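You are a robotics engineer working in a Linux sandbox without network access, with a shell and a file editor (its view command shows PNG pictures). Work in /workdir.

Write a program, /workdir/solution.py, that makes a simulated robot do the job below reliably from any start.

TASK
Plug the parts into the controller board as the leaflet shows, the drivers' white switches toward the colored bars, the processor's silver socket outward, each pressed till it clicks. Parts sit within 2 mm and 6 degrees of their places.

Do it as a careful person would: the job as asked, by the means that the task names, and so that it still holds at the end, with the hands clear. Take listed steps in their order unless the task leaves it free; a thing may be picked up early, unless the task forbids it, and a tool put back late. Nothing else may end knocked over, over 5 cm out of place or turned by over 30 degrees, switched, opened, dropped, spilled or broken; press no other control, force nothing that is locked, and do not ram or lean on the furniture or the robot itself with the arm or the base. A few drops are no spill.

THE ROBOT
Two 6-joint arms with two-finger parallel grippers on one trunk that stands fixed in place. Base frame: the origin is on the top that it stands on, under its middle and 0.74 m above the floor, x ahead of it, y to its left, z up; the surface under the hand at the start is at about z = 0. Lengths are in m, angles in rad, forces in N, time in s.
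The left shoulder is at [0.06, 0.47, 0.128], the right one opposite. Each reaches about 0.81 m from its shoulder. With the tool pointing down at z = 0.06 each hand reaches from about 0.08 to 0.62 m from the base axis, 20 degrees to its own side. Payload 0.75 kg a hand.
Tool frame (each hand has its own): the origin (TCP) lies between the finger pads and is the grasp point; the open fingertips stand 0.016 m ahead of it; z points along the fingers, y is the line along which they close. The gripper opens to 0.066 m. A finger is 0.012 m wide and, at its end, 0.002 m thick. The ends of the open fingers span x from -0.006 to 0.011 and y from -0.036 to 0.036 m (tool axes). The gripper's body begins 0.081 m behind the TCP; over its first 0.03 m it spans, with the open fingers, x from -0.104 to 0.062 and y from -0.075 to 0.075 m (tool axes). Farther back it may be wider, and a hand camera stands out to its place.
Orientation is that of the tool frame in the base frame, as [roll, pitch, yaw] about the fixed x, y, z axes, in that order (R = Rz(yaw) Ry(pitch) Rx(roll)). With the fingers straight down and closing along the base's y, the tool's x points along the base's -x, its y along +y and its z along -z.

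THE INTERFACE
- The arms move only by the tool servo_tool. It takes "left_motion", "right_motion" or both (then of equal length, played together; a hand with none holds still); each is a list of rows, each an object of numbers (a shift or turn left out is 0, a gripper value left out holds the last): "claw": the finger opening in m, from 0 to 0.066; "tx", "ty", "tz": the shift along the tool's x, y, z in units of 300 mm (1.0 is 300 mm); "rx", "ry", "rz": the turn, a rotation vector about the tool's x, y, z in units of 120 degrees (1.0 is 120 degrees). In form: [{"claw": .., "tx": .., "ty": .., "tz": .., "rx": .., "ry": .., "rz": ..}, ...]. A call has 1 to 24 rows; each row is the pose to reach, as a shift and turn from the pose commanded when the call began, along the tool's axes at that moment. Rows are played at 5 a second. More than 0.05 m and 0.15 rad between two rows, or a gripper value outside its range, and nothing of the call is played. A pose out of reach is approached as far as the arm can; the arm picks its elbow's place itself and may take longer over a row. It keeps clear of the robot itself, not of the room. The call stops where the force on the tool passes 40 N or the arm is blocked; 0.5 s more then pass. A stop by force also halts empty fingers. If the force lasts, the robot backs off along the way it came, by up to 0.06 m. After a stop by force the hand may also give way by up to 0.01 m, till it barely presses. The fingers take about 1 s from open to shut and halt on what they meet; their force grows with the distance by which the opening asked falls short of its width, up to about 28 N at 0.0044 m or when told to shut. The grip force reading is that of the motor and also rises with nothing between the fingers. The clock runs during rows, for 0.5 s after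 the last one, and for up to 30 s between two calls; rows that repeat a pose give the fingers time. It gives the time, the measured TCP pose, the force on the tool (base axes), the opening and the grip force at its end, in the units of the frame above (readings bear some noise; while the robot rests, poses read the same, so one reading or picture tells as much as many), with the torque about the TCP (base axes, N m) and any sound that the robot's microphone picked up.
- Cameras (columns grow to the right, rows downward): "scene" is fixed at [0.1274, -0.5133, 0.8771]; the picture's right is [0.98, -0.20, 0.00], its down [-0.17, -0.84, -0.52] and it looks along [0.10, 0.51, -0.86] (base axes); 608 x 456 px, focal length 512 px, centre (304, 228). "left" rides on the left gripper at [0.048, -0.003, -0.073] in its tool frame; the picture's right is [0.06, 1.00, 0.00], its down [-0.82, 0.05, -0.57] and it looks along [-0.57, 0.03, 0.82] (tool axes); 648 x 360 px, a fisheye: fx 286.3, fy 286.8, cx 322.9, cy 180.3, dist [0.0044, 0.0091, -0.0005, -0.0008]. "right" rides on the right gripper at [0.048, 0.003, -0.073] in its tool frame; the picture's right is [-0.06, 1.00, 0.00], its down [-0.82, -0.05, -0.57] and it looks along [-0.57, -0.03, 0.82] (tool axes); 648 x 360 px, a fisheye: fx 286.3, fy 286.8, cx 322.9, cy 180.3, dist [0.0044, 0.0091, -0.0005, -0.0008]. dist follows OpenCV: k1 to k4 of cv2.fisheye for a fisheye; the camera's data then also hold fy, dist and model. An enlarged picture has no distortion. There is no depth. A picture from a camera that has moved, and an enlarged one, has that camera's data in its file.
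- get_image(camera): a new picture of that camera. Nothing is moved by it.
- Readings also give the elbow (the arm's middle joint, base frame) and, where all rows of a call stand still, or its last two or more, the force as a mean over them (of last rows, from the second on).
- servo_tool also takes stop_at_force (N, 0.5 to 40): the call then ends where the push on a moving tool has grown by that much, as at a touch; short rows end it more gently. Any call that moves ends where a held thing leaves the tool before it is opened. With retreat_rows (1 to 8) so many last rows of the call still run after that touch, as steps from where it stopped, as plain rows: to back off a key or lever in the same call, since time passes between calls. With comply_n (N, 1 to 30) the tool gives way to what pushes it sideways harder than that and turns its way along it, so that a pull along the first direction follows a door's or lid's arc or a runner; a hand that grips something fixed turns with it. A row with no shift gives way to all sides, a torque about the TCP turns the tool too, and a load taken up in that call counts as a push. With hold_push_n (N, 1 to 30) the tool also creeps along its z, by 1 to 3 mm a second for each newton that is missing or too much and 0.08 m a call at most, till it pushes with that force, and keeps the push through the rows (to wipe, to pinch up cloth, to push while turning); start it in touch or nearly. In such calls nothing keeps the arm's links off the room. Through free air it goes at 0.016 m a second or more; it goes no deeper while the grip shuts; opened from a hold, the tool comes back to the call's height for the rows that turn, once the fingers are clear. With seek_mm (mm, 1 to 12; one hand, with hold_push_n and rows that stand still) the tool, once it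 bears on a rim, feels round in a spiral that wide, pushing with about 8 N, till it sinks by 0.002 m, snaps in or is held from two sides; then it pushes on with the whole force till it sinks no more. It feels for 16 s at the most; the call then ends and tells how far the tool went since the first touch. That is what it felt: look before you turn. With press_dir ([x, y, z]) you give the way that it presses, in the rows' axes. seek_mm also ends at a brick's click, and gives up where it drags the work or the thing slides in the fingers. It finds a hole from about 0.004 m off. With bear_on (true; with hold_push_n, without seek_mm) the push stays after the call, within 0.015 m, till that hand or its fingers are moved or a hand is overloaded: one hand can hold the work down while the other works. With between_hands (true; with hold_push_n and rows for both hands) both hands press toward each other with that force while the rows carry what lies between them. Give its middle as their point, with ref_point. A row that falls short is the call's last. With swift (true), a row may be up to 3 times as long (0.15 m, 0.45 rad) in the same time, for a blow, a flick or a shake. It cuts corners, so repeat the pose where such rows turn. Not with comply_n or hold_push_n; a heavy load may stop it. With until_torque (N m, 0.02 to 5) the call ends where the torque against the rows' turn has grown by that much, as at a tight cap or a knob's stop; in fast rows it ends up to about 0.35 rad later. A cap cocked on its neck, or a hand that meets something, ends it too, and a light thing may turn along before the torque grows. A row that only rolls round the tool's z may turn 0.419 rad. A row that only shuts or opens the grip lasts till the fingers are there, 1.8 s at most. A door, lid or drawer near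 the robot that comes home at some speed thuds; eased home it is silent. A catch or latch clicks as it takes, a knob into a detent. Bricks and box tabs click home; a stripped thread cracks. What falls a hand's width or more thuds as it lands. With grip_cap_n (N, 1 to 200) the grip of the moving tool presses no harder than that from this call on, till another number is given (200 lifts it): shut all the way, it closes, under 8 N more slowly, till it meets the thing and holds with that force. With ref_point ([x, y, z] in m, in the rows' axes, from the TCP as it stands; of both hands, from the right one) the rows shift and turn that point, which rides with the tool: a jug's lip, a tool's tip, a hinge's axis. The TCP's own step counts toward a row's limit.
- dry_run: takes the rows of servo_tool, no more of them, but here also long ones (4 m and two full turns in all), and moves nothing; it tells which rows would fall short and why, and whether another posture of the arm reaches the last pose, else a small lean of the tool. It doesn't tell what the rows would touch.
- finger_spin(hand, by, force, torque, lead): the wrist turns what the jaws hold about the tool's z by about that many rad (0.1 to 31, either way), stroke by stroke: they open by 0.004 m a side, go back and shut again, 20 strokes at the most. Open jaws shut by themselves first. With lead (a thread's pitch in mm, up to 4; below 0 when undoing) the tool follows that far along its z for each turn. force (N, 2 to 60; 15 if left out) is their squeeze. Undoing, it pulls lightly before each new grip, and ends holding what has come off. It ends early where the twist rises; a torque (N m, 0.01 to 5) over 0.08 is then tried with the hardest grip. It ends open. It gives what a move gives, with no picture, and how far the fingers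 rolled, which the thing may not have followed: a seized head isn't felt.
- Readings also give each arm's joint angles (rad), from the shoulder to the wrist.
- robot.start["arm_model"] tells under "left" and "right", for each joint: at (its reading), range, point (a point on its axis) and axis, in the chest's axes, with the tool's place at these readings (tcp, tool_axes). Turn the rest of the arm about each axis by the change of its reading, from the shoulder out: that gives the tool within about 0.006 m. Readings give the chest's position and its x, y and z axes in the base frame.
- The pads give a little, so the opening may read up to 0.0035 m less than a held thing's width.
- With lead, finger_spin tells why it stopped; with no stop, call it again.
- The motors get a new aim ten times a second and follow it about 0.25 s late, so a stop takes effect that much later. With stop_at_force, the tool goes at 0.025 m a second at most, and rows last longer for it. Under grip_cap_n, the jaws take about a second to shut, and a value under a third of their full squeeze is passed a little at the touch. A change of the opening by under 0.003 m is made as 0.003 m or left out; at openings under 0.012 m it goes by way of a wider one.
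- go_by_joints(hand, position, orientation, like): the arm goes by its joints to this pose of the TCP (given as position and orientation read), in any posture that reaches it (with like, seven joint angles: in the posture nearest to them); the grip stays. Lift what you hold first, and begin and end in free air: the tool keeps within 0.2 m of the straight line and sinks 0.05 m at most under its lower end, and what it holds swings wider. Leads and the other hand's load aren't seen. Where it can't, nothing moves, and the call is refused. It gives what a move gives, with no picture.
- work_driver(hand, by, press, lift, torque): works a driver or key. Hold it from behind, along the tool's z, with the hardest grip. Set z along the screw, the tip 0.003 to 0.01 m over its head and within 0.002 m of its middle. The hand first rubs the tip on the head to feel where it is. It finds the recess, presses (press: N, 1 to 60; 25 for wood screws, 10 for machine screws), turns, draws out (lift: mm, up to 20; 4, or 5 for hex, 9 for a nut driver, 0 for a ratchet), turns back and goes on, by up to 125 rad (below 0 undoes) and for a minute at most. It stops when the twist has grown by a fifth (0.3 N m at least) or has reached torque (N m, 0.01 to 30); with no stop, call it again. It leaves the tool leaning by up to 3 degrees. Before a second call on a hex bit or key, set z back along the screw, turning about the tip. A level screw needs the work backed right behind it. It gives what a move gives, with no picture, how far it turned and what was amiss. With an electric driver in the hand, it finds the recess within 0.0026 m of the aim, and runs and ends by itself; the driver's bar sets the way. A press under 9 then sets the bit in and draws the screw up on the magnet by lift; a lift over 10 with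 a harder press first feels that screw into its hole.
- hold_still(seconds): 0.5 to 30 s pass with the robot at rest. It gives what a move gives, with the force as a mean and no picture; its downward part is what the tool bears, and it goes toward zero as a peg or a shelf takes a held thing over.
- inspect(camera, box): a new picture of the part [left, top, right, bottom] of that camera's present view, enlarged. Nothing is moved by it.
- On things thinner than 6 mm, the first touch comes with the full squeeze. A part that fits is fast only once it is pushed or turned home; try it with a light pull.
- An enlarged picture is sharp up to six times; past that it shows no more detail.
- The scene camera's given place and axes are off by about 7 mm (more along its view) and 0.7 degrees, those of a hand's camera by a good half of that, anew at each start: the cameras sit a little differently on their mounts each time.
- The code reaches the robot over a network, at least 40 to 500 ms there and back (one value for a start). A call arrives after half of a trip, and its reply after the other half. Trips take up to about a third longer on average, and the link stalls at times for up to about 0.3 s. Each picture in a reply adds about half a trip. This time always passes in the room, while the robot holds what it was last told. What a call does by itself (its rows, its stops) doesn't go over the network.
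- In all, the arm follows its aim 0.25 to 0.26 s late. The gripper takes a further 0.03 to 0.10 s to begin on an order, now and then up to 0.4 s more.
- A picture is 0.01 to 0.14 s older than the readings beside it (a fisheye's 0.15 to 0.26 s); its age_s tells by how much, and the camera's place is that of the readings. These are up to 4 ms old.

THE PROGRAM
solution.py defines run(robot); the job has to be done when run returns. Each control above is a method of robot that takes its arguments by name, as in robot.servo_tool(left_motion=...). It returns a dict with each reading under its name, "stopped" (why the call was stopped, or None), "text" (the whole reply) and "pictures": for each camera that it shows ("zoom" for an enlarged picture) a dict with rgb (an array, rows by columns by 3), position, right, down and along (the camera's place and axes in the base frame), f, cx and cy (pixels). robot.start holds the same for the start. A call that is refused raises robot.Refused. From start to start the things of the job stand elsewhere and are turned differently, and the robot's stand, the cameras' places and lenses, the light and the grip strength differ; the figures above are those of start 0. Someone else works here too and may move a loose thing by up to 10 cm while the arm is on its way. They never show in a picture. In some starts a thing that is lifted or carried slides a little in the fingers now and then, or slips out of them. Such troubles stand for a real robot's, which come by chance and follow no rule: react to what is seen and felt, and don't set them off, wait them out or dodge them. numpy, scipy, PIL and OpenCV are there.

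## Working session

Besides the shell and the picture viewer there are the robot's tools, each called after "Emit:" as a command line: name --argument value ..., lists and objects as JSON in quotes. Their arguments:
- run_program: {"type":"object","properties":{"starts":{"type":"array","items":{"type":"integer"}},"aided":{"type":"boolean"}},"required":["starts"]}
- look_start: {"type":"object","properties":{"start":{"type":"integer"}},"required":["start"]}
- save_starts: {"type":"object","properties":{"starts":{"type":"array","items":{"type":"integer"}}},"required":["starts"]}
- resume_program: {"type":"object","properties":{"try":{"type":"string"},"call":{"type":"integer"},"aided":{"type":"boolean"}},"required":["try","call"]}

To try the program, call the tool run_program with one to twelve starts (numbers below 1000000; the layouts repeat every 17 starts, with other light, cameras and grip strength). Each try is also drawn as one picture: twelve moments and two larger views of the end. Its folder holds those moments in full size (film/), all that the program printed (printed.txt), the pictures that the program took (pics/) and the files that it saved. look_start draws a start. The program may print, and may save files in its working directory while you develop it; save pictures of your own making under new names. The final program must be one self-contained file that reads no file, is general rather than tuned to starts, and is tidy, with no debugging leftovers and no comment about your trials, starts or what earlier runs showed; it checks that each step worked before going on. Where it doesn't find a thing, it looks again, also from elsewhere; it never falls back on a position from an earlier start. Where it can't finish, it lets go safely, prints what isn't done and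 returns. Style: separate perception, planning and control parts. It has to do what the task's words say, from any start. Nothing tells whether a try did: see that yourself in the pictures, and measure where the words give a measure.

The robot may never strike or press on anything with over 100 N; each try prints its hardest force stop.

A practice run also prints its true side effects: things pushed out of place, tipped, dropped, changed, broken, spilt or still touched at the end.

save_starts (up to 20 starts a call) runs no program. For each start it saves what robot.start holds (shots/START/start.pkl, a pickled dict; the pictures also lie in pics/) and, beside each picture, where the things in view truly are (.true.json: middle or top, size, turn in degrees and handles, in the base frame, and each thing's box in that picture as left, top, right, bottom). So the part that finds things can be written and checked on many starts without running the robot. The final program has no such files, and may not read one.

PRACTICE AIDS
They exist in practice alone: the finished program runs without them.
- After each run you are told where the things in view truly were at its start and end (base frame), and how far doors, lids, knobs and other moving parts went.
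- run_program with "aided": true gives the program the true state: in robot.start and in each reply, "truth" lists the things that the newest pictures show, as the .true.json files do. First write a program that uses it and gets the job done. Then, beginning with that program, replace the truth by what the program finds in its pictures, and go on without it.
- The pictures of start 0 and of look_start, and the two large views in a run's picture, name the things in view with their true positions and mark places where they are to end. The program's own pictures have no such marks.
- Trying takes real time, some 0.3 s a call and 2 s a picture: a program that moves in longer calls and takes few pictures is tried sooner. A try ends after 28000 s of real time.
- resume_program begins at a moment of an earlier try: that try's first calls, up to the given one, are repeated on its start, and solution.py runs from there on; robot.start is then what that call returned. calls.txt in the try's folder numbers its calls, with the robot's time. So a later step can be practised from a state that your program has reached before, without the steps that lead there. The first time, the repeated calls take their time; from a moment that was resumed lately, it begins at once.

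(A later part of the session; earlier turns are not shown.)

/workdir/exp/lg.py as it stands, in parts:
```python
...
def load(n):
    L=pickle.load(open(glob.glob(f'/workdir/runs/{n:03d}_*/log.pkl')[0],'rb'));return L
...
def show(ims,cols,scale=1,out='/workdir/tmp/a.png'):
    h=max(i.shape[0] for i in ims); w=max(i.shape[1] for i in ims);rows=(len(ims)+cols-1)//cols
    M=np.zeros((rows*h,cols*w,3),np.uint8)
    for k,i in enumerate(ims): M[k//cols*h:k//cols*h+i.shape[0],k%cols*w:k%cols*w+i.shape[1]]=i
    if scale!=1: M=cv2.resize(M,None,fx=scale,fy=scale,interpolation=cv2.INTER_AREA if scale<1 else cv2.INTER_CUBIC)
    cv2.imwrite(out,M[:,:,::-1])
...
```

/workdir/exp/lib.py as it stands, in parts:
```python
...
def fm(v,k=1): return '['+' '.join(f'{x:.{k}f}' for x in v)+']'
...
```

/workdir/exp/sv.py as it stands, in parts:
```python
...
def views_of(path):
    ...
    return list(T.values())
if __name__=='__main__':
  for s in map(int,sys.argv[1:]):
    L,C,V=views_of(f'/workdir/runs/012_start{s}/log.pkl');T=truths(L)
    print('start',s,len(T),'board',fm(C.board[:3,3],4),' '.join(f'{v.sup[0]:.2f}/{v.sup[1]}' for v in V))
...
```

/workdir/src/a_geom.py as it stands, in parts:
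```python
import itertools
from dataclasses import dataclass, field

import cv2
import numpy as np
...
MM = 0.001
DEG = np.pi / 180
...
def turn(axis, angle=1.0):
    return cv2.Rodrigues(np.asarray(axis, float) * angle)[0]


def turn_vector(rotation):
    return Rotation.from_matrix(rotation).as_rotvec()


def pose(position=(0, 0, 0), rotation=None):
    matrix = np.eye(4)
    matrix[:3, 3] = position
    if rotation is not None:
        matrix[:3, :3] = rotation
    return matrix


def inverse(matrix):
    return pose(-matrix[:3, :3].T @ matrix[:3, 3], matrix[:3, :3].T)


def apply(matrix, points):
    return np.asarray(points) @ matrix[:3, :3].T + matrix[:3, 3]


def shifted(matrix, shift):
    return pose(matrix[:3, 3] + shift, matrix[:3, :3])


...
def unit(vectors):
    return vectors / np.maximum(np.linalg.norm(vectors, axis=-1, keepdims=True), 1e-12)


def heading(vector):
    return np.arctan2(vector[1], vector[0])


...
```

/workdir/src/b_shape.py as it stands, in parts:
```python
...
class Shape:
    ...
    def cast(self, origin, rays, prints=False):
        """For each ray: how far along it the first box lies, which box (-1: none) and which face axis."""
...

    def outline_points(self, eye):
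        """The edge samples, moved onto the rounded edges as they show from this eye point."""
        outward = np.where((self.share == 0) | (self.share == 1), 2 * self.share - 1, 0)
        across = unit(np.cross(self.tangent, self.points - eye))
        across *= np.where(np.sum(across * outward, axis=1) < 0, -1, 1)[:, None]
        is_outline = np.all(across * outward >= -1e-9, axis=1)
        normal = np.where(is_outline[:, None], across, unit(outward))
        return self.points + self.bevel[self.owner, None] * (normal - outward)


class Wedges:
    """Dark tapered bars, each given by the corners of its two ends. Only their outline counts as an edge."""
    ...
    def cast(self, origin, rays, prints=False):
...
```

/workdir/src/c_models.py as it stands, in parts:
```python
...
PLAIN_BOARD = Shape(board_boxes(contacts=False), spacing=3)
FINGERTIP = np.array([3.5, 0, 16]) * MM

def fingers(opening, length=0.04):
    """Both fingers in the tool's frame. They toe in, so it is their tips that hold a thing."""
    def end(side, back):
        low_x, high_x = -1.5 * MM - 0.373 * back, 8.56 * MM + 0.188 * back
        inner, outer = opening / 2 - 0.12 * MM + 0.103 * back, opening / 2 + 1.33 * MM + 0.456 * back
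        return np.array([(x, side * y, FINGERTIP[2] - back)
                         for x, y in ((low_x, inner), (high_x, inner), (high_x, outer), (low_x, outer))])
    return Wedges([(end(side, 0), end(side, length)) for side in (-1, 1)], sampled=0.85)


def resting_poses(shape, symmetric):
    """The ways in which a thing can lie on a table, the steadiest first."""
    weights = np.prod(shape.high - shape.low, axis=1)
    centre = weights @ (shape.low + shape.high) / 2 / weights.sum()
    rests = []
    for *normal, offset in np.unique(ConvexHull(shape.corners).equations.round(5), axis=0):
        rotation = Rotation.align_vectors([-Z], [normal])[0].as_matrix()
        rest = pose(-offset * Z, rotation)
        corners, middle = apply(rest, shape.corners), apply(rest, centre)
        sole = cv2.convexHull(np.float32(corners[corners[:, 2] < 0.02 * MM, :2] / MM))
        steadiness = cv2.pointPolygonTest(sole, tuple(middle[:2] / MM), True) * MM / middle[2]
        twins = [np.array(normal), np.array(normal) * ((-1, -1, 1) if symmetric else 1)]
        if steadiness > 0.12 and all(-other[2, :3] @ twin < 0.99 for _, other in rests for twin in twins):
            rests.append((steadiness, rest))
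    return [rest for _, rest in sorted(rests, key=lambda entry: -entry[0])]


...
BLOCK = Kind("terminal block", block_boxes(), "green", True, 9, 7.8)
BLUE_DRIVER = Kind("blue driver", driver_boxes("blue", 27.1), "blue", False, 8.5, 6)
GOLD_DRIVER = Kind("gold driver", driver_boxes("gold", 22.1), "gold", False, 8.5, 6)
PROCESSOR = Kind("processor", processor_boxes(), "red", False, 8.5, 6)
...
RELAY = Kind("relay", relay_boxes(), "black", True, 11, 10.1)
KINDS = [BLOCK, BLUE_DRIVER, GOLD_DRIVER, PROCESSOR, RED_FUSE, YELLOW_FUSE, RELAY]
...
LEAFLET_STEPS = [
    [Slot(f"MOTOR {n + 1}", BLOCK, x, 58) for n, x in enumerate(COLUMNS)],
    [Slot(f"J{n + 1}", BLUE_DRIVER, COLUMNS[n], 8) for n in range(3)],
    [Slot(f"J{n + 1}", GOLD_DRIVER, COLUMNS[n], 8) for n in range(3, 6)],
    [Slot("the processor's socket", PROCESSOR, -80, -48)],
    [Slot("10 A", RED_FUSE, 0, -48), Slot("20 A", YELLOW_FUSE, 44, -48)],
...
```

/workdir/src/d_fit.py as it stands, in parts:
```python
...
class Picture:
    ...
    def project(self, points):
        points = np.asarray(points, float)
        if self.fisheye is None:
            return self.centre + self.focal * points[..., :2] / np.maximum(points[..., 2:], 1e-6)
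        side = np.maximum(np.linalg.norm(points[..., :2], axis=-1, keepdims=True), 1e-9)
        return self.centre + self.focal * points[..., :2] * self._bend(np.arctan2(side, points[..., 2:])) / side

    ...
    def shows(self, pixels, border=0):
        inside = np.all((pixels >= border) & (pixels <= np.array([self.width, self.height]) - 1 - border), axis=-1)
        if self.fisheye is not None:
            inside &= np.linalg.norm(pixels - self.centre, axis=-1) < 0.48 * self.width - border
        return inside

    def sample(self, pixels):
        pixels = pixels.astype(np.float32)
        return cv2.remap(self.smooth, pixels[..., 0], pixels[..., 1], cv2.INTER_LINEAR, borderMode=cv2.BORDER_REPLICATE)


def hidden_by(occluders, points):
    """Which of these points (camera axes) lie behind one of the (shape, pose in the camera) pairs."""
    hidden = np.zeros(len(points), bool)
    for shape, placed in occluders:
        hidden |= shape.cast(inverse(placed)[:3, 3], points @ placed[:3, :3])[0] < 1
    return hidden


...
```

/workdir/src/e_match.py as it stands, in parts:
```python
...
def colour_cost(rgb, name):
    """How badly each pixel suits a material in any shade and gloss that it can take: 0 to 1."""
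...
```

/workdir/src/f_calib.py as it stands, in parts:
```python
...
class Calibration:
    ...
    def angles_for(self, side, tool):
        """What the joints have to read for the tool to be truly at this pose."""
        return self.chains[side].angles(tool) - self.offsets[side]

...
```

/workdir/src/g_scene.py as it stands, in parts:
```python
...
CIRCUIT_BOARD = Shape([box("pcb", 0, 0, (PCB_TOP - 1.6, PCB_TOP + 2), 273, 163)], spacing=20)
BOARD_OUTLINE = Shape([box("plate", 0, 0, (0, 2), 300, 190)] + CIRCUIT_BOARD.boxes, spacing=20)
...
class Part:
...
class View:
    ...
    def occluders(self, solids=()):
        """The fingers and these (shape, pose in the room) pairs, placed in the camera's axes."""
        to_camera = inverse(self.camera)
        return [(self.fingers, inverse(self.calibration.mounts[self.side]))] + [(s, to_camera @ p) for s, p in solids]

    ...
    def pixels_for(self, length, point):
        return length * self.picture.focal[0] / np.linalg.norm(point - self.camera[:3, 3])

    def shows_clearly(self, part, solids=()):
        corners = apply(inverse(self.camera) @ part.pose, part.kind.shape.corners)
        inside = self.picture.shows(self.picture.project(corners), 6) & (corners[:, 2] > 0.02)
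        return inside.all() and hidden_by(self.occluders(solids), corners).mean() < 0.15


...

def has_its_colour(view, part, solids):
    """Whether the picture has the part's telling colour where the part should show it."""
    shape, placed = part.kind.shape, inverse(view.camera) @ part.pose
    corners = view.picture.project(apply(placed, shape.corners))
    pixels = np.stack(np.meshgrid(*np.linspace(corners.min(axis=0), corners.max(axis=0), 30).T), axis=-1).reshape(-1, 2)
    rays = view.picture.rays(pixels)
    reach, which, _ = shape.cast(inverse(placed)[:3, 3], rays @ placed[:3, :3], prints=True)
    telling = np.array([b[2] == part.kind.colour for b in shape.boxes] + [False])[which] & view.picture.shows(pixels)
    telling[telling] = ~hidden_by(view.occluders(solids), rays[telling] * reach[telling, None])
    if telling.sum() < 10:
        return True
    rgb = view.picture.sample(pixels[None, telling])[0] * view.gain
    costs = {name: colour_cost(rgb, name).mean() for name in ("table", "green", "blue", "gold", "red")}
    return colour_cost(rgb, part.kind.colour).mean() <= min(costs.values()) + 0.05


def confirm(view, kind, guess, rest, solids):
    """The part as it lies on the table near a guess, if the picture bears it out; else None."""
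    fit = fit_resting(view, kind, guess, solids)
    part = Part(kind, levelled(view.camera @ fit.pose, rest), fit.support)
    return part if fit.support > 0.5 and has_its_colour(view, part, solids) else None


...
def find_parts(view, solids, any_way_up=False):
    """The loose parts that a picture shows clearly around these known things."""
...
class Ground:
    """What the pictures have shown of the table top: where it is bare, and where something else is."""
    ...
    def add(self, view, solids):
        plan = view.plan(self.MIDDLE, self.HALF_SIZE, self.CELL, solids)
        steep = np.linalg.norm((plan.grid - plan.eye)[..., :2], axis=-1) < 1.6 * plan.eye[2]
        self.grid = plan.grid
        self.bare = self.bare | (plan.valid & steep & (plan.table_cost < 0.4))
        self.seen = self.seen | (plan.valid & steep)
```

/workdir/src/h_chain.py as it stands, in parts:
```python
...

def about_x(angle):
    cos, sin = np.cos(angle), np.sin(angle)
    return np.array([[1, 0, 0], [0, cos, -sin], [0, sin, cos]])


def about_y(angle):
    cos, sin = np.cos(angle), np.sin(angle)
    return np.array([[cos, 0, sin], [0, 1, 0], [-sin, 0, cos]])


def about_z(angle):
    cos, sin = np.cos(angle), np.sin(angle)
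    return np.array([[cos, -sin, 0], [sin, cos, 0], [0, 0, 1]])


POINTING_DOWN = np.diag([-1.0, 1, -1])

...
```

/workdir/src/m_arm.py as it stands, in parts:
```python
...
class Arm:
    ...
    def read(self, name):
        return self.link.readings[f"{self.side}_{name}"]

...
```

```bash
cd /workdir
python - <<'E'
s=open('src/g_scene.py').read()
old=s[s.index('def has_its_colour'):s.index('def confirm')]
s=s.replace(old,'''def traced(view, part, solids):
    """A grid over the part's place in the picture: its colours, the model's box there (-1: none), and if in sight."""
    shape, placed = part.kind.shape, inverse(view.camera) @ part.pose
    corners = view.picture.project(apply(placed, shape.corners))
    rim = view.pixels_for(0.004, part.middle)
    pixels = np.stack(np.meshgrid(*np.linspace(corners.min(axis=0) - rim, corners.max(axis=0) + rim, 40).T), axis=-1)
    rays = view.picture.rays(pixels).reshape(-1, 3)
    reach, which, _ = shape.cast(inverse(placed)[:3, 3], rays @ placed[:3, :3], prints=True)
    hidden = hidden_by(view.occluders(solids), rays * np.minimum(reach, 1)[:, None]).reshape(40, 40)
    return view.picture.sample(pixels) * view.gain, which.reshape(40, 40), view.picture.shows(pixels) & ~hidden


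def has_its_colour(view, part, solids):
    """Whether the picture has the part's telling colour where the part should show it, and not around it."""
    rgb, which, visible = traced(view, part, solids)
    telling = np.array([b[2] == part.kind.colour for b in part.kind.shape.boxes] + [False])[which] & visible
    around = (cv2.dilate(np.uint8(which >= 0), np.ones((5, 5), np.uint8)) == 0) & visible
    own = colour_cost(rgb, part.kind.colour)
    if part.kind is not RELAY and np.sum((colour_cost(rgb, "table") - own)[around] > 0.45) > 0.15 * around.sum():
        return False
    return telling.sum() < 10 or all(own[telling].mean() <= colour_cost(rgb[telling], name).mean() + 0.05
                                     for name in ("table", "green", "blue", "gold", "red"))


def is_gone(view, part, solids):
    """Whether the picture shows bare table over much of the part's place."""
    rgb, which, visible = traced(view, part, solids)
    inside = (which >= 0) & visible
    return np.sum(colour_cost(rgb[inside], "table") < 0.4) > 0.5 * np.sum(which >= 0)


''')
s+='''

class Scene:
    """What is known of the board, the parts on it and the parts around it."""

    def __init__(self, calibration):
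        self.calibration, self.ground = calibration, Ground()
        self.loose = []
        self.placed = {}      # the slots that hold a part, with the pose of each on the board
        self.clicked = set()

    @property
    def board(self):
        return self.calibration.board

    def placed_solids(self):
        return [(slot.kind.shape, self.board @ seat) for slot, seat in self.placed.items()]

    def solids(self, without=None):
        return ([(CIRCUIT_BOARD, self.board)] + self.placed_solids()
                + [part.solid for part in self.loose if part is not without])

    def take_in(self, view, any_way_up=False):
        """Brings the loose parts and the ground up to date with a picture."""
        doubtful = []
        for part in list(self.loose):
            others = self.solids(without=part)
            clear = view.shows_clearly(part, others)
            again = confirm(view, part.kind, part.pose, part.pose, others) if clear else None
            if again:
                part.pose, part.support = again.pose, again.support
            elif is_gone(view, part, others):
                self.loose.remove(part)
            elif clear:
                doubtful.append(part)
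        self.loose = [part for part in self.loose if part not in doubtful]
        found = find_parts(view, self.solids(), any_way_up)
        self.loose += found + [Part(part.kind, part.pose, 0.0) for part in doubtful
                               if all(np.linalg.norm(part.middle - new.middle) > 0.015 for new in found)]
        self.ground.add(view, self.solids() + [(BOARD_OUTLINE, self.board)])
'''
open('src/g_scene.py','w').write(s)
s=open('src/b_shape.py').read()
s=s.replace('''    def outline_points(self, eye):
        """The edge samples, moved''','''    def holds(self, points):
        return np.any(np.all((points[:, None] > self.low) & (points[:, None] < self.high), axis=2))

    def outline_points(self, eye):
        """The edge samples, moved''')
open('src/b_shape.py','w').write(s)
s=open('src/c_models.py').read()
old=s[s.index('def fingers('):s.index('def resting_poses')]
s=s.replace(old,'''def finger_section(opening, side, back):
    """The corners of a finger's cross-section, this far behind its tip, in the tool's frame."""
    low_x, high_x = -1.5 * MM - 0.373 * back, 8.56 * MM + 0.188 * back
    inner, outer = opening / 2 - 0.12 * MM + 0.103 * back, opening / 2 + 1.33 * MM + 0.456 * back
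    return np.array([(x, side * y, FINGERTIP[2] - back)
                     for x, y in ((low_x, inner), (high_x, inner), (high_x, outer), (low_x, outer))])


def fingers(opening, length=0.04):
    """Both fingers. They toe in, so it is their tips that hold a thing."""
    return Wedges([[finger_section(opening, side, back) for back in (0, length)] for side in (-1, 1)], sampled=0.85)


''')
open('src/c_models.py','w').write(s)
s=open('src/a_geom.py').read()
s=s.replace("import itertools\nfrom dataclasses import dataclass, field\n","import itertools\nfrom dataclasses import dataclass\nfrom functools import lru_cache\n")
h=open('src/h_chain.py').read()
ab=h[h.index('def about_x'):h.index('POINTING_DOWN =')]
open('src/h_chain.py','w').write(h.replace(ab,''))
s=s.replace('def turn_vector',ab+'def turn_vector')
open('src/a_geom.py','w').write(s)
E
cat > src/i_room.py <<'E'


# ======================================================================================
# Planning: room for the hand, and ways to hold the parts
# ======================================================================================

def lattice(*ranges):
    """Points about 16 mm apart that fill a box, which is given by its ranges in mm."""
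    axes = [np.linspace(low, high, int(np.ceil((high - low) / 16)) + 1) for low, high in ranges]
    return np.array(list(itertools.product(*axes))) * MM


HAND_BODY = np.vstack([lattice((-104, -55), (-25, 25), (-137, -97)), lattice((40, 62), (-18, 18), (-95, -76)),
                       lattice((-30, 30), (-75, 75), (-110, -80)), lattice((-35, 35), (-35, 35), (-235, -125))[::2],
                       lattice((-18, 30), (-40, 40), (-40, -40)), lattice((-30, 25), (-48, 48), (-55, -55))])


@lru_cache(maxsize=None)
def finger_points(opening):
    sections = [finger_section(opening, side, back * MM) for side in (-1, 1) for back in (0, 2, 4, 7, 10, 14, 19, 25, 32, 40)]
    return np.vstack([np.linspace(section[a], section[b], 5) for section in sections for a, b in ((0, 1), (2, 3))])


class HeightMap:
    """How high things stand at each spot of the table."""

    CELL = Ground.CELL / 2
    LEAFLET_SLOPE = 1.55

    def __init__(self, scene, without=None):
        self.origin = scene.ground.grid[0, 0, :2] - self.CELL / 2
        self.heights = np.kron(self._furniture(scene), np.ones((2, 2), np.float32))
        for chain in scene.calibration.chains.values():
            self._post(chain.shoulder, 0.125, 0.02)
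            self._post(chain.shoulder, 0.065, 0.4)
        self._post(np.zeros(3), 0.055, 0.05)
        self._post(np.zeros(3), 0.035, 1.0)
        self._stamp(PLAIN_BOARD, scene.board)
        for shape, placed in scene.placed_solids() + [part.solid for part in scene.loose if part is not without]:
            self._stamp(shape, placed)
        self.snug = cv2.dilate(self.heights, np.ones((3, 3), np.uint8))
        self.roomy = cv2.dilate(self.heights, cv2.getStructuringElement(cv2.MORPH_ELLIPSE, (15, 15))) + 6 * MM

    def _furniture(self, scene):
        """Small unknown things count as low. Large ones rise away from the robot, as the leaning leaflet does."""
        ground = scene.ground
        flat = ground.grid[..., :2]
        taken = ~ground.bare & (ground.seen | (flat[..., 0] > 0.25))
        on_board = np.abs(apply(inverse(scene.board), ground.grid))
        taken &= (on_board[..., 0] > 0.155) | (on_board[..., 1] > 0.1)
        known = ([(np.zeros(3), 0.075)] + [(chain.shoulder, 0.15) for chain in scene.calibration.chains.values()]
                 + [(part.middle, part.kind.shape.radius + 0.006) for part in scene.loose])
        for middle, radius in known:
            taken &= np.linalg.norm(flat - middle[:2], axis=-1) > radius
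        square = np.ones((3, 3), np.uint8)
        taken = cv2.morphologyEx(cv2.morphologyEx(np.uint8(taken), cv2.MORPH_CLOSE, square), cv2.MORPH_OPEN, square)
        _, labels, stats, _ = cv2.connectedComponentsWithStats(taken)
        large = (stats[labels, cv2.CC_STAT_AREA] * Ground.CELL ** 2 > 0.01) & (taken > 0)
        depth = np.cumsum(large, axis=1) * Ground.CELL * large
        return np.float32(np.clip(self.LEAFLET_SLOPE * depth, 0.02, 0.27) * (large | (taken > 0) & ground.seen))

    def _cells(self, points):
        return (points[..., :2] - self.origin) / self.CELL

    def _fill(self, outline, height):
        cells = self._cells(outline)
        low = np.clip(np.floor(cells.min(axis=0)).astype(int), 0, len(self.heights) - 1)
        high = np.maximum(np.ceil(cells.max(axis=0)).astype(int), low) + 1
        window = self.heights[low[1]:high[1], low[0]:high[0]]
        layer = np.zeros_like(window)
        cv2.fillConvexPoly(layer, cv2.convexHull(np.int32(np.round((cells - low) * 16))), float(height), shift=4)
        np.maximum(window, layer, out=window)

    def _post(self, middle, radius, height):
        angles = np.arange(24) * 15 * DEG
        self._fill(middle[:2] + radius * np.c_[np.cos(angles), np.sin(angles)], height)

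    def _stamp(self, shape, placed):
        for corners in apply(placed, shape.corners).reshape(-1, 8, 3):
            self._fill(corners, corners[:, 2].max())

    def clearance(self, points, layer):
        across, down = np.clip(np.round(self._cells(points)).astype(int), 0, len(layer) - 1).T
        return np.min(points[:, 2] - layer[down, across])

    def admits(self, tool, opening):
        """Whether the hand has room at this pose, and so all the way straight down to it."""
        return (self.clearance(apply(tool, finger_points(opening)), self.snug) > 0
                and self.clearance(apply(tool, HAND_BODY), self.roomy) > 0)


@dataclass(frozen=True, eq=False)
class Grip:
    tool: np.ndarray          # the tool's pose in the part's frame
    width: float
    cost: float
    central: bool             # whether a push from this grip goes through the middle of the pins

    @property
    def opening(self):
        return self.width + 11 * MM


def handles(kind):
    """Pairs of faces to pinch: the closing axis, the width, the spot (mm), and how much less it is liked."""
    if kind is BLOCK:
        return [(Y, 13.9, (0, 0, 13.5), 0), (X, 21, (0, 0, 13.5), 0.05)]
    if kind in (BLUE_DRIVER, GOLD_DRIVER):
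        return [(X, 18.1, (0, 1.5, 15), 0), (Y, 21, (0, 4.5, 17), 0.7), (X, 24, (0, 0, 9.3), 2), (Y, 32, (0, 0, 9.3), 2)]
    if kind is PROCESSOR:
        return [(Y, 15.9, (-16.5, 0, 15.5), 0), (X, 21, (-20.55, 0, 16), 1), (Y, 19.7, (0, 0, 9.3), 2)]
    if kind is RELAY:
        return [(X, 25.9, (0, 0, 24), 0), (Y, 25.8, (0, 0, 24), 0)]
    return [(X, 18, (0, 0, 11), 0), (Y, 4.6, (0, 0, 12), 0.5)]


@lru_cache(maxsize=None)
def grips_for(kind):
    """All grips, from every side, in which the fingers touch the part at their tips alone."""
    grips = []
    for (axis, width, spot, cost), angle, sign in itertools.product(handles(kind), range(0, 360, 10), (1, -1)):
        approach = turn(axis, angle * DEG) @ -Z
        rotation = np.c_[np.cross(sign * axis, approach), sign * axis, approach]
        central = np.hypot(*spot[:2]) < 5
        for short in (0, 3.2) if width == 18 else (0,):
            tool = pose((np.array(spot) - short * approach) * MM - rotation @ FINGERTIP, rotation)
            if not kind.shape.holds(apply(shifted(tool, MM * approach), finger_points((width + 1.5) * MM))):
                grips.append(Grip(tool, width * MM, cost + 0.1 * short, central))
    return grips
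E
cat > src/j_plan.py <<'E'


# ======================================================================================
# Planning: which part goes where, by which hand, and along which way
# ======================================================================================

CARRY_HEIGHT = 0.06
SIDES = {"left": 1, "right": -1}


@dataclass(eq=False)
class Move:
    cost: float
    part: Part
    side: str
    grip: Grip
    goal: np.ndarray          # where the part is to be, in the room
    slot: Slot = None         # None: it is set down on the table, to be taken up again in a better way


def tilt_of(placed, upright=1):
    return np.arccos(np.clip(upright * placed[2, 2], -1, 1))


def seats(slot):
    return [slot.seat() @ pose(rotation=about_z(yaw)) for yaw in (0, np.pi)[:1 + slot.kind.symmetric]]


class Planner:
    SET_DOWN_COST = 3.0

    def __init__(self, scene):
        self.scene, self.calibration = scene, scene.calibration

    def room(self, side, tool):
        """How far the arm is from its limits at a pose. The arm also has to stay off its own base and the post."""
        chain = self.calibration.chains[side]
        wrist, shoulder = (tool[:3, 3] - chain.hand * tool[:3, 2])[:2], chain.shoulder[:2]
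        reach = wrist - shoulder
        nearest = shoulder + reach * np.clip(-shoulder @ reach / (reach @ reach), 0, 1)
        if np.linalg.norm(reach) < 0.14 or np.linalg.norm(nearest) < 0.085:
            return -1.0
        return chain.room(self.calibration.angles_for(side, tool))

    def strain(self, side, tool):
        """The cost of working at a pose, coming down on it from above."""
        room = min(self.room(side, tool), self.room(side, shifted(tool, 0.025 * Z)))
        return (tilt_of(tool, -1) / (20 * DEG)) ** 2 + 0.12 / (room + 0.05) if room > 0.06 else np.inf

    def holds(self, kind, placed, heights, among=None):
        """The cost of each (side, grip) with which a hand can hold a part that is at this pose."""
        costs = {}
        for grip, sides in among.items() if among is not None else ((grip, SIDES) for grip in grips_for(kind)):
            tool = placed @ grip.tool
            if tilt_of(tool, -1) < 62 * DEG:
                strains = {(side, grip): self.strain(side, tool) for side in sides}
                if min(strains.values()) < np.inf and heights.admits(tool, grip.opening):
                    costs.update((hold, cost + grip.cost / 2) for hold, cost in strains.items() if cost < np.inf)
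        return costs

    def next_move(self, slots, shunned=()):
        """The best first move toward filling one of these slots, or None."""
        heights = HeightMap(self.scene)
        parts = [part for part in self.scene.loose if any(slot.kind is part.kind for slot in slots)]
        sources = {part: {hold: cost + 3 * shunned.count((part.kind, *hold)) + 2 * (part.support == 0) for hold, cost
                          in self.holds(part.kind, part.pose, HeightMap(self.scene, part)).items()} for part in parts}
        goals = [(slot, self.scene.board @ seat, self.holds(slot.kind, self.scene.board @ seat, heights))
                 for slot in slots for seat in seats(slot)]
        moves = [Move(source[hold] + cost, part, *hold, goal, slot) for part, source in sources.items()
                 for slot, goal, ends in goals if slot.kind is part.kind for hold, cost in ends.items() if hold in source]
        best = min(moves, key=lambda move: move.cost, default=None)
        for part in sorted(parts, key=lambda part: min(sources[part].values(), default=np.inf)):
            ends = {}
            for hold, cost in (entry for slot, _, costs in goals if slot.kind is part.kind for entry in costs.items()):
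                ends[hold] = min(cost, ends.get(hold, np.inf))
            least = self.SET_DOWN_COST + min(sources[part].values(), default=np.inf) + min(ends.values(), default=np.inf)
            if least < (best.cost if best else np.inf):
                best = min(filter(None, [best, self._by_way_of_table(part, sources[part], ends)]),
                           key=lambda move: move.cost, default=None)
                if best:
                    break
        return best

    def _by_way_of_table(self, part, starts, ends):
        """The best move that sets a part down so that it can then be plugged in, or at least lies more upright."""
        kind, heights = part.kind, HeightMap(self.scene, part)
        rests = [kind.usual_rest] + (kind.rests if gap_in_tilt(part.pose, kind.usual_rest) > 100 * DEG else [])
        rests = [rest @ pose(rotation=about_z(yaw)) for rest in rests
                 for yaw in (0, np.pi)[:1 + (kind.symmetric and abs(rest[2, 2]) < 0.99)]]
        first, second, moves = by_grip(starts), by_grip(ends), []
        for spot, rest, yaw in itertools.product(self.free_spots(part, heights), rests, range(0, 360, 30)):
            placed = pose(rotation=about_z(yaw * DEG)) @ rest
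            placed = shifted(placed, (spot - apply(placed, kind.shape.middle)) * (1, 1, 0))
            there = self.holds(kind, placed, heights, first)
            if there:
                hold = min(there, key=lambda hold: starts[hold] + there[hold])
                onward = min((cost + ends[hold] for hold, cost in self.holds(kind, placed, heights, second).items()),
                             default=30 + 10 * gap_in_tilt(placed, kind.usual_rest))
                moves.append(Move(self.SET_DOWN_COST + starts[hold] + there[hold] + onward, part, *hold, placed))
        return min(moves, key=lambda move: move.cost, default=None)

    def free_spots(self, part, heights, count=5):
        """Bare spots with room around them, spread out, and within easy reach of both hands where that can be."""
        grid = self.scene.ground.grid
        free = cv2.distanceTransform(np.uint8(heights.heights[::2, ::2] == 0), cv2.DIST_L2, 3) * Ground.CELL
        reaches = [np.linalg.norm((grid - chain.shoulder)[..., :2], axis=-1) for chain in self.calibration.chains.values()]
        merit = np.minimum(free, 0.06) - np.maximum(*reaches)
        merit[(free < part.kind.shape.radius + 0.016) | (grid[..., 0] < 0.1) | ~self.scene.ground.bare] = -np.inf
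        chosen = []
        while len(chosen) < count and merit.max() > -np.inf:
            chosen.append(grid.reshape(-1, 3)[merit.argmax()])
            merit[np.linalg.norm(grid - chosen[-1], axis=-1) < 0.04 * len(chosen)] = -np.inf
        return chosen

    def raised(self, side, tool, height):
        """The pose with the fingertips lifted to a height, drawn toward the shoulder as far as the reach needs."""
        tool = shifted(tool, max(0, height - apply(tool, FINGERTIP)[2]) * Z)
        inward = unit((self.calibration.chains[side].shoulder - tool[:3, 3]) * (1, 1, 0))
        options = [shifted(tool, inward * pull) for pull in np.arange(0, 0.08, 0.004)]
        return next((option for option in options if self.room(side, option) > 0.05), tool)

    def route(self, side, start, goal, load):
        """Joint angles to pass through between two raised poses, with these points (tool's frame) kept in the clear."""
        chain, heights = self.calibration.chains[side], HeightMap(self.scene)
        points = np.vstack([HAND_BODY, load])
        end = self.calibration.angles_for(side, goal)

        def drawn_in(angles, radius, height):
            middle = chain.angles(pose(chain.shoulder * (1, 1, 0) + (radius, 0, height), POINTING_DOWN))
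            return np.r_[angles[0], middle[1:5], angles[5]]

        def clearance(way):
            return min(heights.clearance(apply(self.calibration.tool(side, angles), points), heights.roomy)
                       for a, b in zip([start] + way, way) for angles in np.linspace(a, b, 24))

        ways = [[end]] + [[drawn_in(angles, radius, height) for angles in via] + [end]
                          for radius, height in ((0.46, 0.12), (0.36, 0.16), (0.3, 0.22))
                          for via in ([(start + end) / 2], [start], [end], [start, end])]
        enough = min(0.004, clearance([start]), heights.clearance(apply(goal, points), heights.roomy)) - 0.001
        return next((way for way in ways if clearance(way) > enough), None) or max(ways, key=clearance)

    def viewpoints(self, point, distance):
        """Poses, each with its side, from which a hand's camera sees a point clear of the fingers. The easiest first."""
        heights, options = HeightMap(self.scene), []
        for (side, chain), lean, yaw in itertools.product(self.calibration.chains.items(), (0, 15, 30), range(0, 360, 45)):
            rotation = about_z(heading(point - chain.shoulder)) @ about_y(-lean * DEG) @ about_z(yaw * DEG) @ POINTING_DOWN
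            offset = self.calibration.mounts[side][:3, 3] + distance * unit(np.array([-0.2, 0, 1]))
            tool = pose(point - rotation @ offset, rotation)
            cost = self.strain(side, tool)
            if cost < np.inf and heights.admits(shifted(tool, -0.02 * Z), 0.066):
                options.append((cost, side, tool))
        return [(side, tool) for _, side, tool in sorted(options, key=lambda option: option[0])]


def gap_in_tilt(placed, rest):
    """By how much a part has to be tipped to get from one way of lying to another."""
    return np.arccos(np.clip(placed[2, :3] @ rest[2, :3], -1, 1))


def by_grip(holds, most=40):
    """The sides of the cheapest holds, listed under their grips."""
    sides = {}
    for side, grip in sorted(holds, key=holds.get)[:most]:
        sides.setdefault(grip, []).append(side)
    return sides
E
cat > exp/pl.py <<'E'
from sv import *
def scene_of(s):
    import os
    L,C,V=views_of(f'/workdir/runs/012_start{s}/log.pkl');S=Scene(C)
    f=f'/workdir/tmp/scene{s}.pkl'
    if os.path.exists(f):
        S.ground.__dict__,ps=pickle.load(open(f,'rb'));S.loose=[Part(KINDS[k],p,u) for k,p,u in ps]
    else:
        for v in V: S.take_in(v)
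        pickle.dump((S.ground.__dict__,[(KINDS.index(p.kind),p.pose,p.support) for p in S.loose]),open(f,'wb'))
    return S
if __name__=='__main__':
  ims=[]
  for s in map(int,sys.argv[1:]):
    t=time.time();S=scene_of(s);print('start',s,len(S.loose),[round(p.support,2) for p in S.loose],f'{time.time()-t:.0f}s');P=Planner(S)
    H=HeightMap(S);im=cv2.applyColorMap(np.uint8(np.clip(np.sqrt(H.heights/0.3),0,1)*255),cv2.COLORMAP_TURBO)[...,::-1];ims.append(im[::-1,120:620].transpose(1,0,2)[::-1])
    for step in LEAFLET_STEPS:
        for k in range(20):
            op=[x for x in step if x not in S.placed]
            if not op: break
            t=time.time();m=P.next_move(op)
            if m is None: print('  NONE',op[0].name);break
            a,b=m.part.pose@m.grip.tool,m.goal@m.grip.tool
            r=P.route(m.side,S.calibration.angles_for(m.side,P.raised(m.side,a,0.08)),P.raised(m.side,b,0.08),finger_points(m.grip.opening))
            if m.slot is None or tilt_of(b,-1)>0.2 or len(r)>1: print(f'  {m.part.kind.name[:8]} {fm(m.part.middle[:2],2)} {m.side[0]} -> {m.slot.name if m.slot else fm(m.goal[:2,3],2)} c{m.cost:.1f} w{m.grip.width*1e3:.0f} tilt {tilt_of(a,-1)/DEG:.0f},{tilt_of(b,-1)/DEG:.0f} via{len(r)-1} {time.time()-t:.1f}s')
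            if m.slot: S.loose.remove(m.part);S.placed[m.slot]=inverse(S.board)@m.goal
            else: m.part.pose=m.goal
  show(ims,2,0.8,f'/workdir/tmp/a{sys.argv[1]}.png')
E
cd exp; rm -f ../tmp/a*.png; python pl.py 0 4 5 > /workdir/tmp/o1.txt 2>&1 & python pl.py 9 14 15 > /workdir/tmp/o2.txt 2>&1; wait; cat /workdir/tmp/o[12].txt
```

```text
start 0 16 [0.69, 0.7, 0.9, 0.69, 0.76, 0.8, 0.78, 0.81, 0.88, 0.61, 0.77, 0.9, 0.82, 0.84, 0.76, 0.68] 33s
  terminal [0.53 -0.21] r -> MOTOR 2 c2.6 w14 tilt 20,20 via0 0.4s
  terminal [0.53 -0.00] l -> MOTOR 1 c5.2 w14 tilt 30,30 via0 0.3s
  gold dri [0.42 0.34] l -> J4 c3.2 w21 tilt 20,20 via0 0.3s
  gold dri [0.52 0.06] l -> [0.15 -0.02] c5.1 w21 tilt 10,10 via0 0.8s
  red fuse [0.41 0.17] l -> [0.10 0.04] c33.3 w18 tilt 2,2 via0 0.7s
  red fuse [0.10 0.04] l -> 10 A c10.7 w18 tilt 38,50 via1 0.5s
  yellow f [0.50 -0.13] r -> [0.17 -0.10] c33.5 w18 tilt 2,2 via0 0.4s
  yellow f [0.17 -0.10] r -> [0.17 -0.10] c33.3 w18 tilt 2,2 via0 0.5s
  yellow f [0.17 -0.10] r -> [0.17 -0.10] c33.3 w18 tilt 2,2 via0 0.6s
  yellow f [0.17 -0.10] r -> [0.17 -0.10] c33.3 w18 tilt 2,2 via0 0.5s
  yellow f [0.17 -0.10] r -> [0.17 -0.10] c33.3 w18 tilt 2,2 via0 0.5s
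  yellow f [0.17 -0.10] r -> [0.17 -0.10] c33.3 w18 tilt 2,2 via0 0.5s
  yellow f [0.17 -0.10] r -> [0.17 -0.10] c33.3 w18 tilt 2,2 via0 0.6s
  yellow f [0.17 -0.10] r -> [0.17 -0.10] c33.3 w18 tilt 2,2 via0 0.5s
  yellow f [0.17 -0.10] r -> [0.17 -0.10] c33.3 w18 tilt 2,2 via0 0.5s
  yellow f [0.17 -0.10] r -> [0.17 -0.10] c33.3 w18 tilt 2,2 via0 0.5s
  yellow f [0.17 -0.10] r -> [0.17 -0.10] c33.3 w18 tilt 2,2 via0 0.5s
  yellow f [0.17 -0.10] r -> [0.17 -0.10] c33.3 w18 tilt 2,2 via0 0.5s
  yellow f [0.17 -0.10] r -> [0.17 -0.10] c33.3 w18 tilt 2,2 via0 0.6s
  yellow f [0.17 -0.10] r -> [0.17 -0.10] c33.3 w18 tilt 2,2 via0 0.5s
  yellow f [0.17 -0.10] r -> [0.17 -0.10] c33.3 w18 tilt 2,2 via0 0.5s
  yellow f [0.17 -0.10] r -> [0.17 -0.10] c33.3 w18 tilt 2,2 via0 0.5s
  yellow f [0.17 -0.10] r -> [0.17 -0.10] c33.3 w18 tilt 2,2 via0 0.5s
  yellow f [0.17 -0.10] r -> [0.17 -0.10] c33.3 w18 tilt 2,2 via0 0.6s
start 4 16 [0.91, 0.68, 0.76, 0.89, 0.78, 0.76, 0.72, 0.72, 0.75, 0.77, 0.87, 0.66, 0.81, 0.77, 0.77, 0.73] 44s
  terminal [0.09 -0.31] r -> MOTOR 1 c2.8 w14 tilt 20,20 via0 0.3s
  yellow f [0.16 -0.13] r -> 20 A c10.6 w18 tilt 48,40 via0 0.6s
  red fuse [0.42 0.05] l -> [0.10 0.05] c33.8 w18 tilt 8,8 via1 0.3s
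  red fuse [0.10 0.05] l -> [0.10 0.14] c33.7 w18 tilt 8,8 via1 0.4s
  red fuse [0.10 0.13] l -> [0.10 0.04] c33.4 w18 tilt 2,2 via0 0.4s
  red fuse [0.10 0.05] l -> [0.10 0.04] c33.3 w18 tilt 2,2 via0 0.5s
  red fuse [0.10 0.05] l -> [0.10 0.04] c33.3 w18 tilt 2,2 via0 0.4s
  red fuse [0.10 0.05] l -> [0.10 0.04] c33.3 w18 tilt 2,2 via0 0.4s
  red fuse [0.10 0.05] l -> [0.10 0.04] c33.3 w18 tilt 2,2 via0 0.4s
  red fuse [0.10 0.05] l -> [0.10 0.04] c33.3 w18 tilt 2,2 via0 0.4s
  red fuse [0.10 0.05] l -> [0.10 0.04] c33.3 w18 tilt 2,2 via0 0.4s
  red fuse [0.10 0.05] l -> [0.10 0.04] c33.3 w18 tilt 2,2 via0 0.4s
  red fuse [0.10 0.05] l -> [0.10 0.04] c33.3 w18 tilt 2,2 via0 0.4s
  red fuse [0.10 0.05] l -> [0.10 0.04] c33.3 w18 tilt 2,2 via0 0.4s
  red fuse [0.10 0.05] l -> [0.10 0.04] c33.3 w18 tilt 2,2 via0 0.4s
  red fuse [0.10 0.05] l -> [0.10 0.04] c33.3 w18 tilt 2,2 via0 0.4s
  red fuse [0.10 0.05] l -> [0.10 0.04] c33.3 w18 tilt 2,2 via0 0.4s
  red fuse [0.10 0.05] l -> [0.10 0.04] c33.3 w18 tilt 2,2 via0 0.4s
  red fuse [0.10 0.05] l -> [0.10 0.04] c33.3 w18 tilt 2,2 via0 0.4s
  red fuse [0.10 0.05] l -> [0.10 0.04] c33.3 w18 tilt 2,2 via0 0.4s
  red fuse [0.10 0.05] l -> [0.10 0.04] c33.3 w18 tilt 2,2 via0 0.4s
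start 5 16 [0.84, 0.85, 0.78, 0.86, 0.74, 0.81, 0.82, 0.0, 0.92, 0.8, 0.92, 0.8, 0.9, 0.84, 0.77, 0.85] 37s
  terminal [0.63 -0.37] r -> MOTOR 1 c3.2 w21 tilt 20,20 via1 0.2s
  blue dri [0.52 0.02] l -> [0.14 -0.04] c8.7 w21 tilt 20,20 via0 0.7s
  gold dri [0.09 0.02] r -> J4 c3.1 w21 tilt 20,20 via0 0.3s
  gold dri [0.26 0.20] l -> [0.12 0.00] c3.7 w18 tilt 0,0 via0 0.9s
  red fuse [0.24 -0.27] r -> 10 A c10.6 w18 tilt 38,50 via0 0.6s
  yellow f [0.49 -0.28] r -> [0.10 -0.06] c33.3 w18 tilt 2,2 via0 0.5s
  yellow f [0.10 -0.06] r -> 20 A c10.5 w18 tilt 48,40 via1 0.4s
start 9 15 [0.74, 0.83, 0.63, 0.75, 0.84, 0.94, 0.82, 0.68, 0.76, 0.82, 0.93, 0.75, 0.66, 0.8, 0.0] 43s
  terminal [0.48 -0.19] r -> MOTOR 4 c2.8 w14 tilt 20,20 via0 0.4s
  terminal [0.56 -0.21] r -> [0.11 0.00] c3.9 w14 tilt 0,0 via0 0.8s
  gold dri [0.56 0.33] l -> J6 c3.2 w21 tilt 20,20 via1 0.2s
  NONE the processor's socket
  yellow f [0.13 0.06] l -> 20 A c10.5 w18 tilt 48,40 via1 0.7s
  red fuse [0.13 -0.09] r -> 10 A c11.1 w18 tilt 38,50 via1 0.6s
start 14 16 [0.83, 0.63, 0.91, 0.81, 0.81, 0.8, 0.71, 0.75, 0.61, 0.69, 0.92, 0.7, 0.91, 0.84, 0.78, 0.7] 37s
  terminal [0.46 -0.18] r -> MOTOR 3 c2.6 w14 tilt 20,20 via0 0.4s
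  terminal [0.50 -0.22] r -> [0.14 0.04] c4.2 w21 tilt 10,10 via0 0.7s
  yellow f [0.35 -0.23] r -> 20 A c10.6 w18 tilt 38,50 via0 0.6s
  red fuse [0.26 -0.10] r -> [0.15 -0.10] c37.7 w18 tilt 28,28 via0 0.2s
  red fuse [0.16 -0.10] r -> 10 A c10.7 w18 tilt 38,50 via1 0.5s
start 15 16 [0.64, 0.81, 0.88, 0.78, 0.77, 0.74, 0.86, 0.77, 0.8, 0.85, 0.72, 0.74, 0.0, 0.75, 0.85, 0.66] 36s
  yellow f [0.18 0.14] l -> 20 A c10.7 w18 tilt 38,50 via0 0.6s
  red fuse [0.30 0.22] l -> [0.12 0.04] c33.7 w18 tilt 2,2 via0 0.3s
  red fuse [0.11 0.04] l -> [0.12 0.04] c33.3 w18 tilt 2,2 via0 0.4s
  red fuse [0.11 0.04] l -> [0.12 0.04] c33.3 w18 tilt 2,2 via0 0.4s
  red fuse [0.11 0.04] l -> [0.12 0.04] c33.3 w18 tilt 2,2 via0 0.4s
  red fuse [0.11 0.04] l -> [0.12 0.04] c33.3 w18 tilt 2,2 via0 0.4s
  red fuse [0.11 0.04] l -> [0.12 0.04] c33.3 w18 tilt 2,2 via0 0.4s
  red fuse [0.11 0.04] l -> [0.12 0.04] c33.3 w18 tilt 2,2 via0 0.4s
  red fuse [0.11 0.04] l -> [0.12 0.04] c33.3 w18 tilt 2,2 via0 0.4s
  red fuse [0.11 0.04] l -> [0.12 0.04] c33.3 w18 tilt 2,2 via0 0.4s
  red fuse [0.11 0.04] l -> [0.12 0.04] c33.3 w18 tilt 2,2 via0 0.4s
  red fuse [0.11 0.04] l -> [0.12 0.04] c33.3 w18 tilt 2,2 via0 0.4s
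  red fuse [0.11 0.04] l -> [0.12 0.04] c33.3 w18 tilt 2,2 via0 0.4s
  red fuse [0.11 0.04] l -> [0.12 0.04] c33.3 w18 tilt 2,2 via0 0.4s
  red fuse [0.11 0.04] l -> [0.12 0.04] c33.3 w18 tilt 2,2 via0 0.4s
  red fuse [0.11 0.04] l -> [0.12 0.04] c33.3 w18 tilt 2,2 via0 0.4s
  red fuse [0.11 0.04] l -> [0.12 0.04] c33.3 w18 tilt 2,2 via0 0.4s
  red fuse [0.11 0.04] l -> [0.12 0.04] c33.3 w18 tilt 2,2 via0 0.4s
  red fuse [0.11 0.04] l -> [0.12 0.04] c33.3 w18 tilt 2,2 via0 0.4s
  red fuse [0.11 0.04] l -> [0.12 0.04] c33.3 w18 tilt 2,2 via0 0.4s
```

```bash
cd /workdir; python - <<'E'
s=open('src/j_plan.py').read()
old=s[s.index('def by_grip'):]
s=s.replace(old,'''def by_grip(holds, rest):
    """The sides of the holds that best suit a part in this way of lying, listed under their grips."""
    costs = {hold: cost + tilt_cost(rest @ hold[1].tool) for hold, cost in holds.items()}
    sides = {}
    for side, grip in sorted(costs, key=costs.get)[:30]:
        sides.setdefault(grip, []).append(side)
    return sides
''')
s=s.replace('''def seats(slot)''','''def tilt_cost(tool):
    return (tilt_of(tool, -1) / (20 * DEG)) ** 2


def seats(slot)''')
s=s.replace("return (tilt_of(tool, -1) / (20 * DEG)) ** 2 + 0.12","return tilt_cost(tool) + 0.12")
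old=s[s.index('        first, second, moves = by_grip'):s.index('    def free_spots')]
s=s.replace(old,'''        spots, moves = self.free_spots(part, heights), []
        for rest in rests:
            first, second = by_grip(starts, rest), by_grip(ends, rest)
            for spot, yaw in itertools.product(spots, range(0, 360, 30)):
                placed = pose(rotation=about_z(yaw * DEG)) @ rest
                placed = shifted(placed, (spot - apply(placed, kind.shape.middle)) * (1, 1, 0))
                there = self.holds(kind, placed, heights, first)
                if there:
                    hold = min(there, key=lambda hold: starts[hold] + there[hold])
                    onward = min((cost + ends[hold] for hold, cost in self.holds(kind, placed, heights, second).items()),
                                 default=30 + 10 * gap_in_tilt(placed, kind.usual_rest))
                    moves.append(Move(self.SET_DOWN_COST + starts[hold] + there[hold] + onward, part, *hold, placed))
        return min(moves, key=lambda move: move.cost, default=None)

''')
s=s.replace('''        goals = [(slot, self.scene.board @ seat, self.holds(slot.kind, self.scene.board @ seat, heights))
                 for slot in slots for seat in seats(slot)]
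''','''        goals = [(slot, self.scene.board @ seat, self.plugging_holds(slot.kind, self.scene.board @ seat, heights))
                 for slot in slots for seat in seats(slot)]
''')
s=s.replace('''    def next_move(''','''    def plugging_holds(self, kind, seat, heights):
        """As `holds`, but a camera that would see the board at a flat angle counts against a hold."""
        def slant(side, grip):
            sight = (seat @ grip.tool)[:3, :3] @ unit(FINGERTIP - self.calibration.mounts[side][:3, 3])
            return np.arccos(-sight[2])
        return {hold: cost + (slant(*hold) / (50 * DEG)) ** 4 for hold, cost in self.holds(kind, seat, heights).items()}

    def next_move(''')
open('src/j_plan.py','w').write(s)
E
cd exp; sed -i 's/for k in range(20)/for k in range(len(step)+3)/; s/if m.slot is None or tilt_of(b,-1)>0.2 or len(r)>1:/if m.slot is None or tilt_of(b,-1)>0.45:/' pl.py; rm -f ../tmp/a*.png; python pl.py 0 4 5 9 14 15
```

```text
start 0 16 [0.69, 0.7, 0.9, 0.69, 0.76, 0.8, 0.78, 0.81, 0.88, 0.61, 0.77, 0.9, 0.82, 0.84, 0.76, 0.68] 4s
  terminal [0.53 -0.00] l -> MOTOR 1 c5.2 w14 tilt 30,30 via0 0.3s
  gold dri [0.52 0.06] l -> [0.15 -0.02] c5.2 w21 tilt 10,10 via0 0.6s
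  red fuse [0.41 0.17] l -> [0.24 0.00] c14.0 w18 tilt 2,2 via0 0.7s
  red fuse [0.23 0.00] r -> 10 A c10.6 w18 tilt 48,40 via0 0.6s
  yellow f [0.50 -0.13] r -> [0.18 -0.10] c14.0 w18 tilt 2,2 via0 0.5s
  yellow f [0.17 -0.10] r -> 20 A c10.5 w18 tilt 48,40 via1 0.6s
start 4 16 [0.91, 0.68, 0.76, 0.89, 0.78, 0.76, 0.72, 0.72, 0.75, 0.77, 0.87, 0.66, 0.81, 0.77, 0.77, 0.73] 4s
  yellow f [0.16 -0.13] r -> 20 A c10.6 w18 tilt 48,40 via0 0.6s
  red fuse [0.42 0.05] l -> [0.10 0.12] c14.5 w18 tilt 8,8 via0 0.4s
  red fuse [0.10 0.13] l -> 10 A c10.7 w18 tilt 48,40 via0 0.4s
start 5 16 [0.84, 0.85, 0.78, 0.86, 0.74, 0.81, 0.82, 0.0, 0.92, 0.8, 0.92, 0.8, 0.9, 0.84, 0.77, 0.85] 4s
  blue dri [0.52 0.02] l -> [0.14 -0.04] c8.8 w21 tilt 20,20 via0 0.6s
  gold dri [0.26 0.20] l -> [0.12 0.00] c3.7 w18 tilt 0,0 via0 0.7s
  red fuse [0.24 -0.27] r -> 10 A c10.7 w18 tilt 38,50 via0 0.6s
  yellow f [0.49 -0.28] r -> [0.10 -0.06] c13.9 w18 tilt 2,2 via0 0.5s
  yellow f [0.10 -0.06] r -> 20 A c10.6 w18 tilt 48,40 via1 0.4s
start 9 15 [0.74, 0.83, 0.63, 0.75, 0.84, 0.94, 0.82, 0.68, 0.76, 0.82, 0.93, 0.75, 0.66, 0.8, 0.0] 4s
  terminal [0.56 -0.21] r -> [0.11 0.00] c4.0 w14 tilt 0,0 via0 0.7s
  NONE the processor's socket
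  yellow f [0.13 0.06] l -> 20 A c10.5 w18 tilt 48,40 via1 0.6s
  red fuse [0.13 -0.09] r -> 10 A c11.2 w18 tilt 38,50 via1 0.5s
start 14 16 [0.83, 0.63, 0.91, 0.81, 0.81, 0.8, 0.71, 0.75, 0.61, 0.69, 0.92, 0.7, 0.91, 0.84, 0.78, 0.7] 4s
  terminal [0.50 -0.22] r -> [0.14 0.04] c4.3 w21 tilt 10,10 via0 0.6s
  yellow f [0.35 -0.23] r -> 20 A c10.7 w18 tilt 38,50 via0 0.6s
  red fuse [0.26 -0.10] r -> [0.15 -0.10] c18.3 w18 tilt 28,28 via0 0.3s
  red fuse [0.16 -0.10] r -> 10 A c10.6 w18 tilt 48,40 via1 0.5s
start 15 16 [0.64, 0.81, 0.88, 0.78, 0.77, 0.74, 0.86, 0.77, 0.8, 0.85, 0.72, 0.74, 0.0, 0.75, 0.85, 0.66] 4s
  yellow f [0.18 0.14] l -> 20 A c10.9 w18 tilt 38,50 via0 0.7s
  red fuse [0.30 0.22] l -> [0.17 0.10] c14.1 w18 tilt 2,2 via0 0.4s
  red fuse [0.16 0.10] l -> 10 A c10.5 w18 tilt 48,40 via1 0.6s
```

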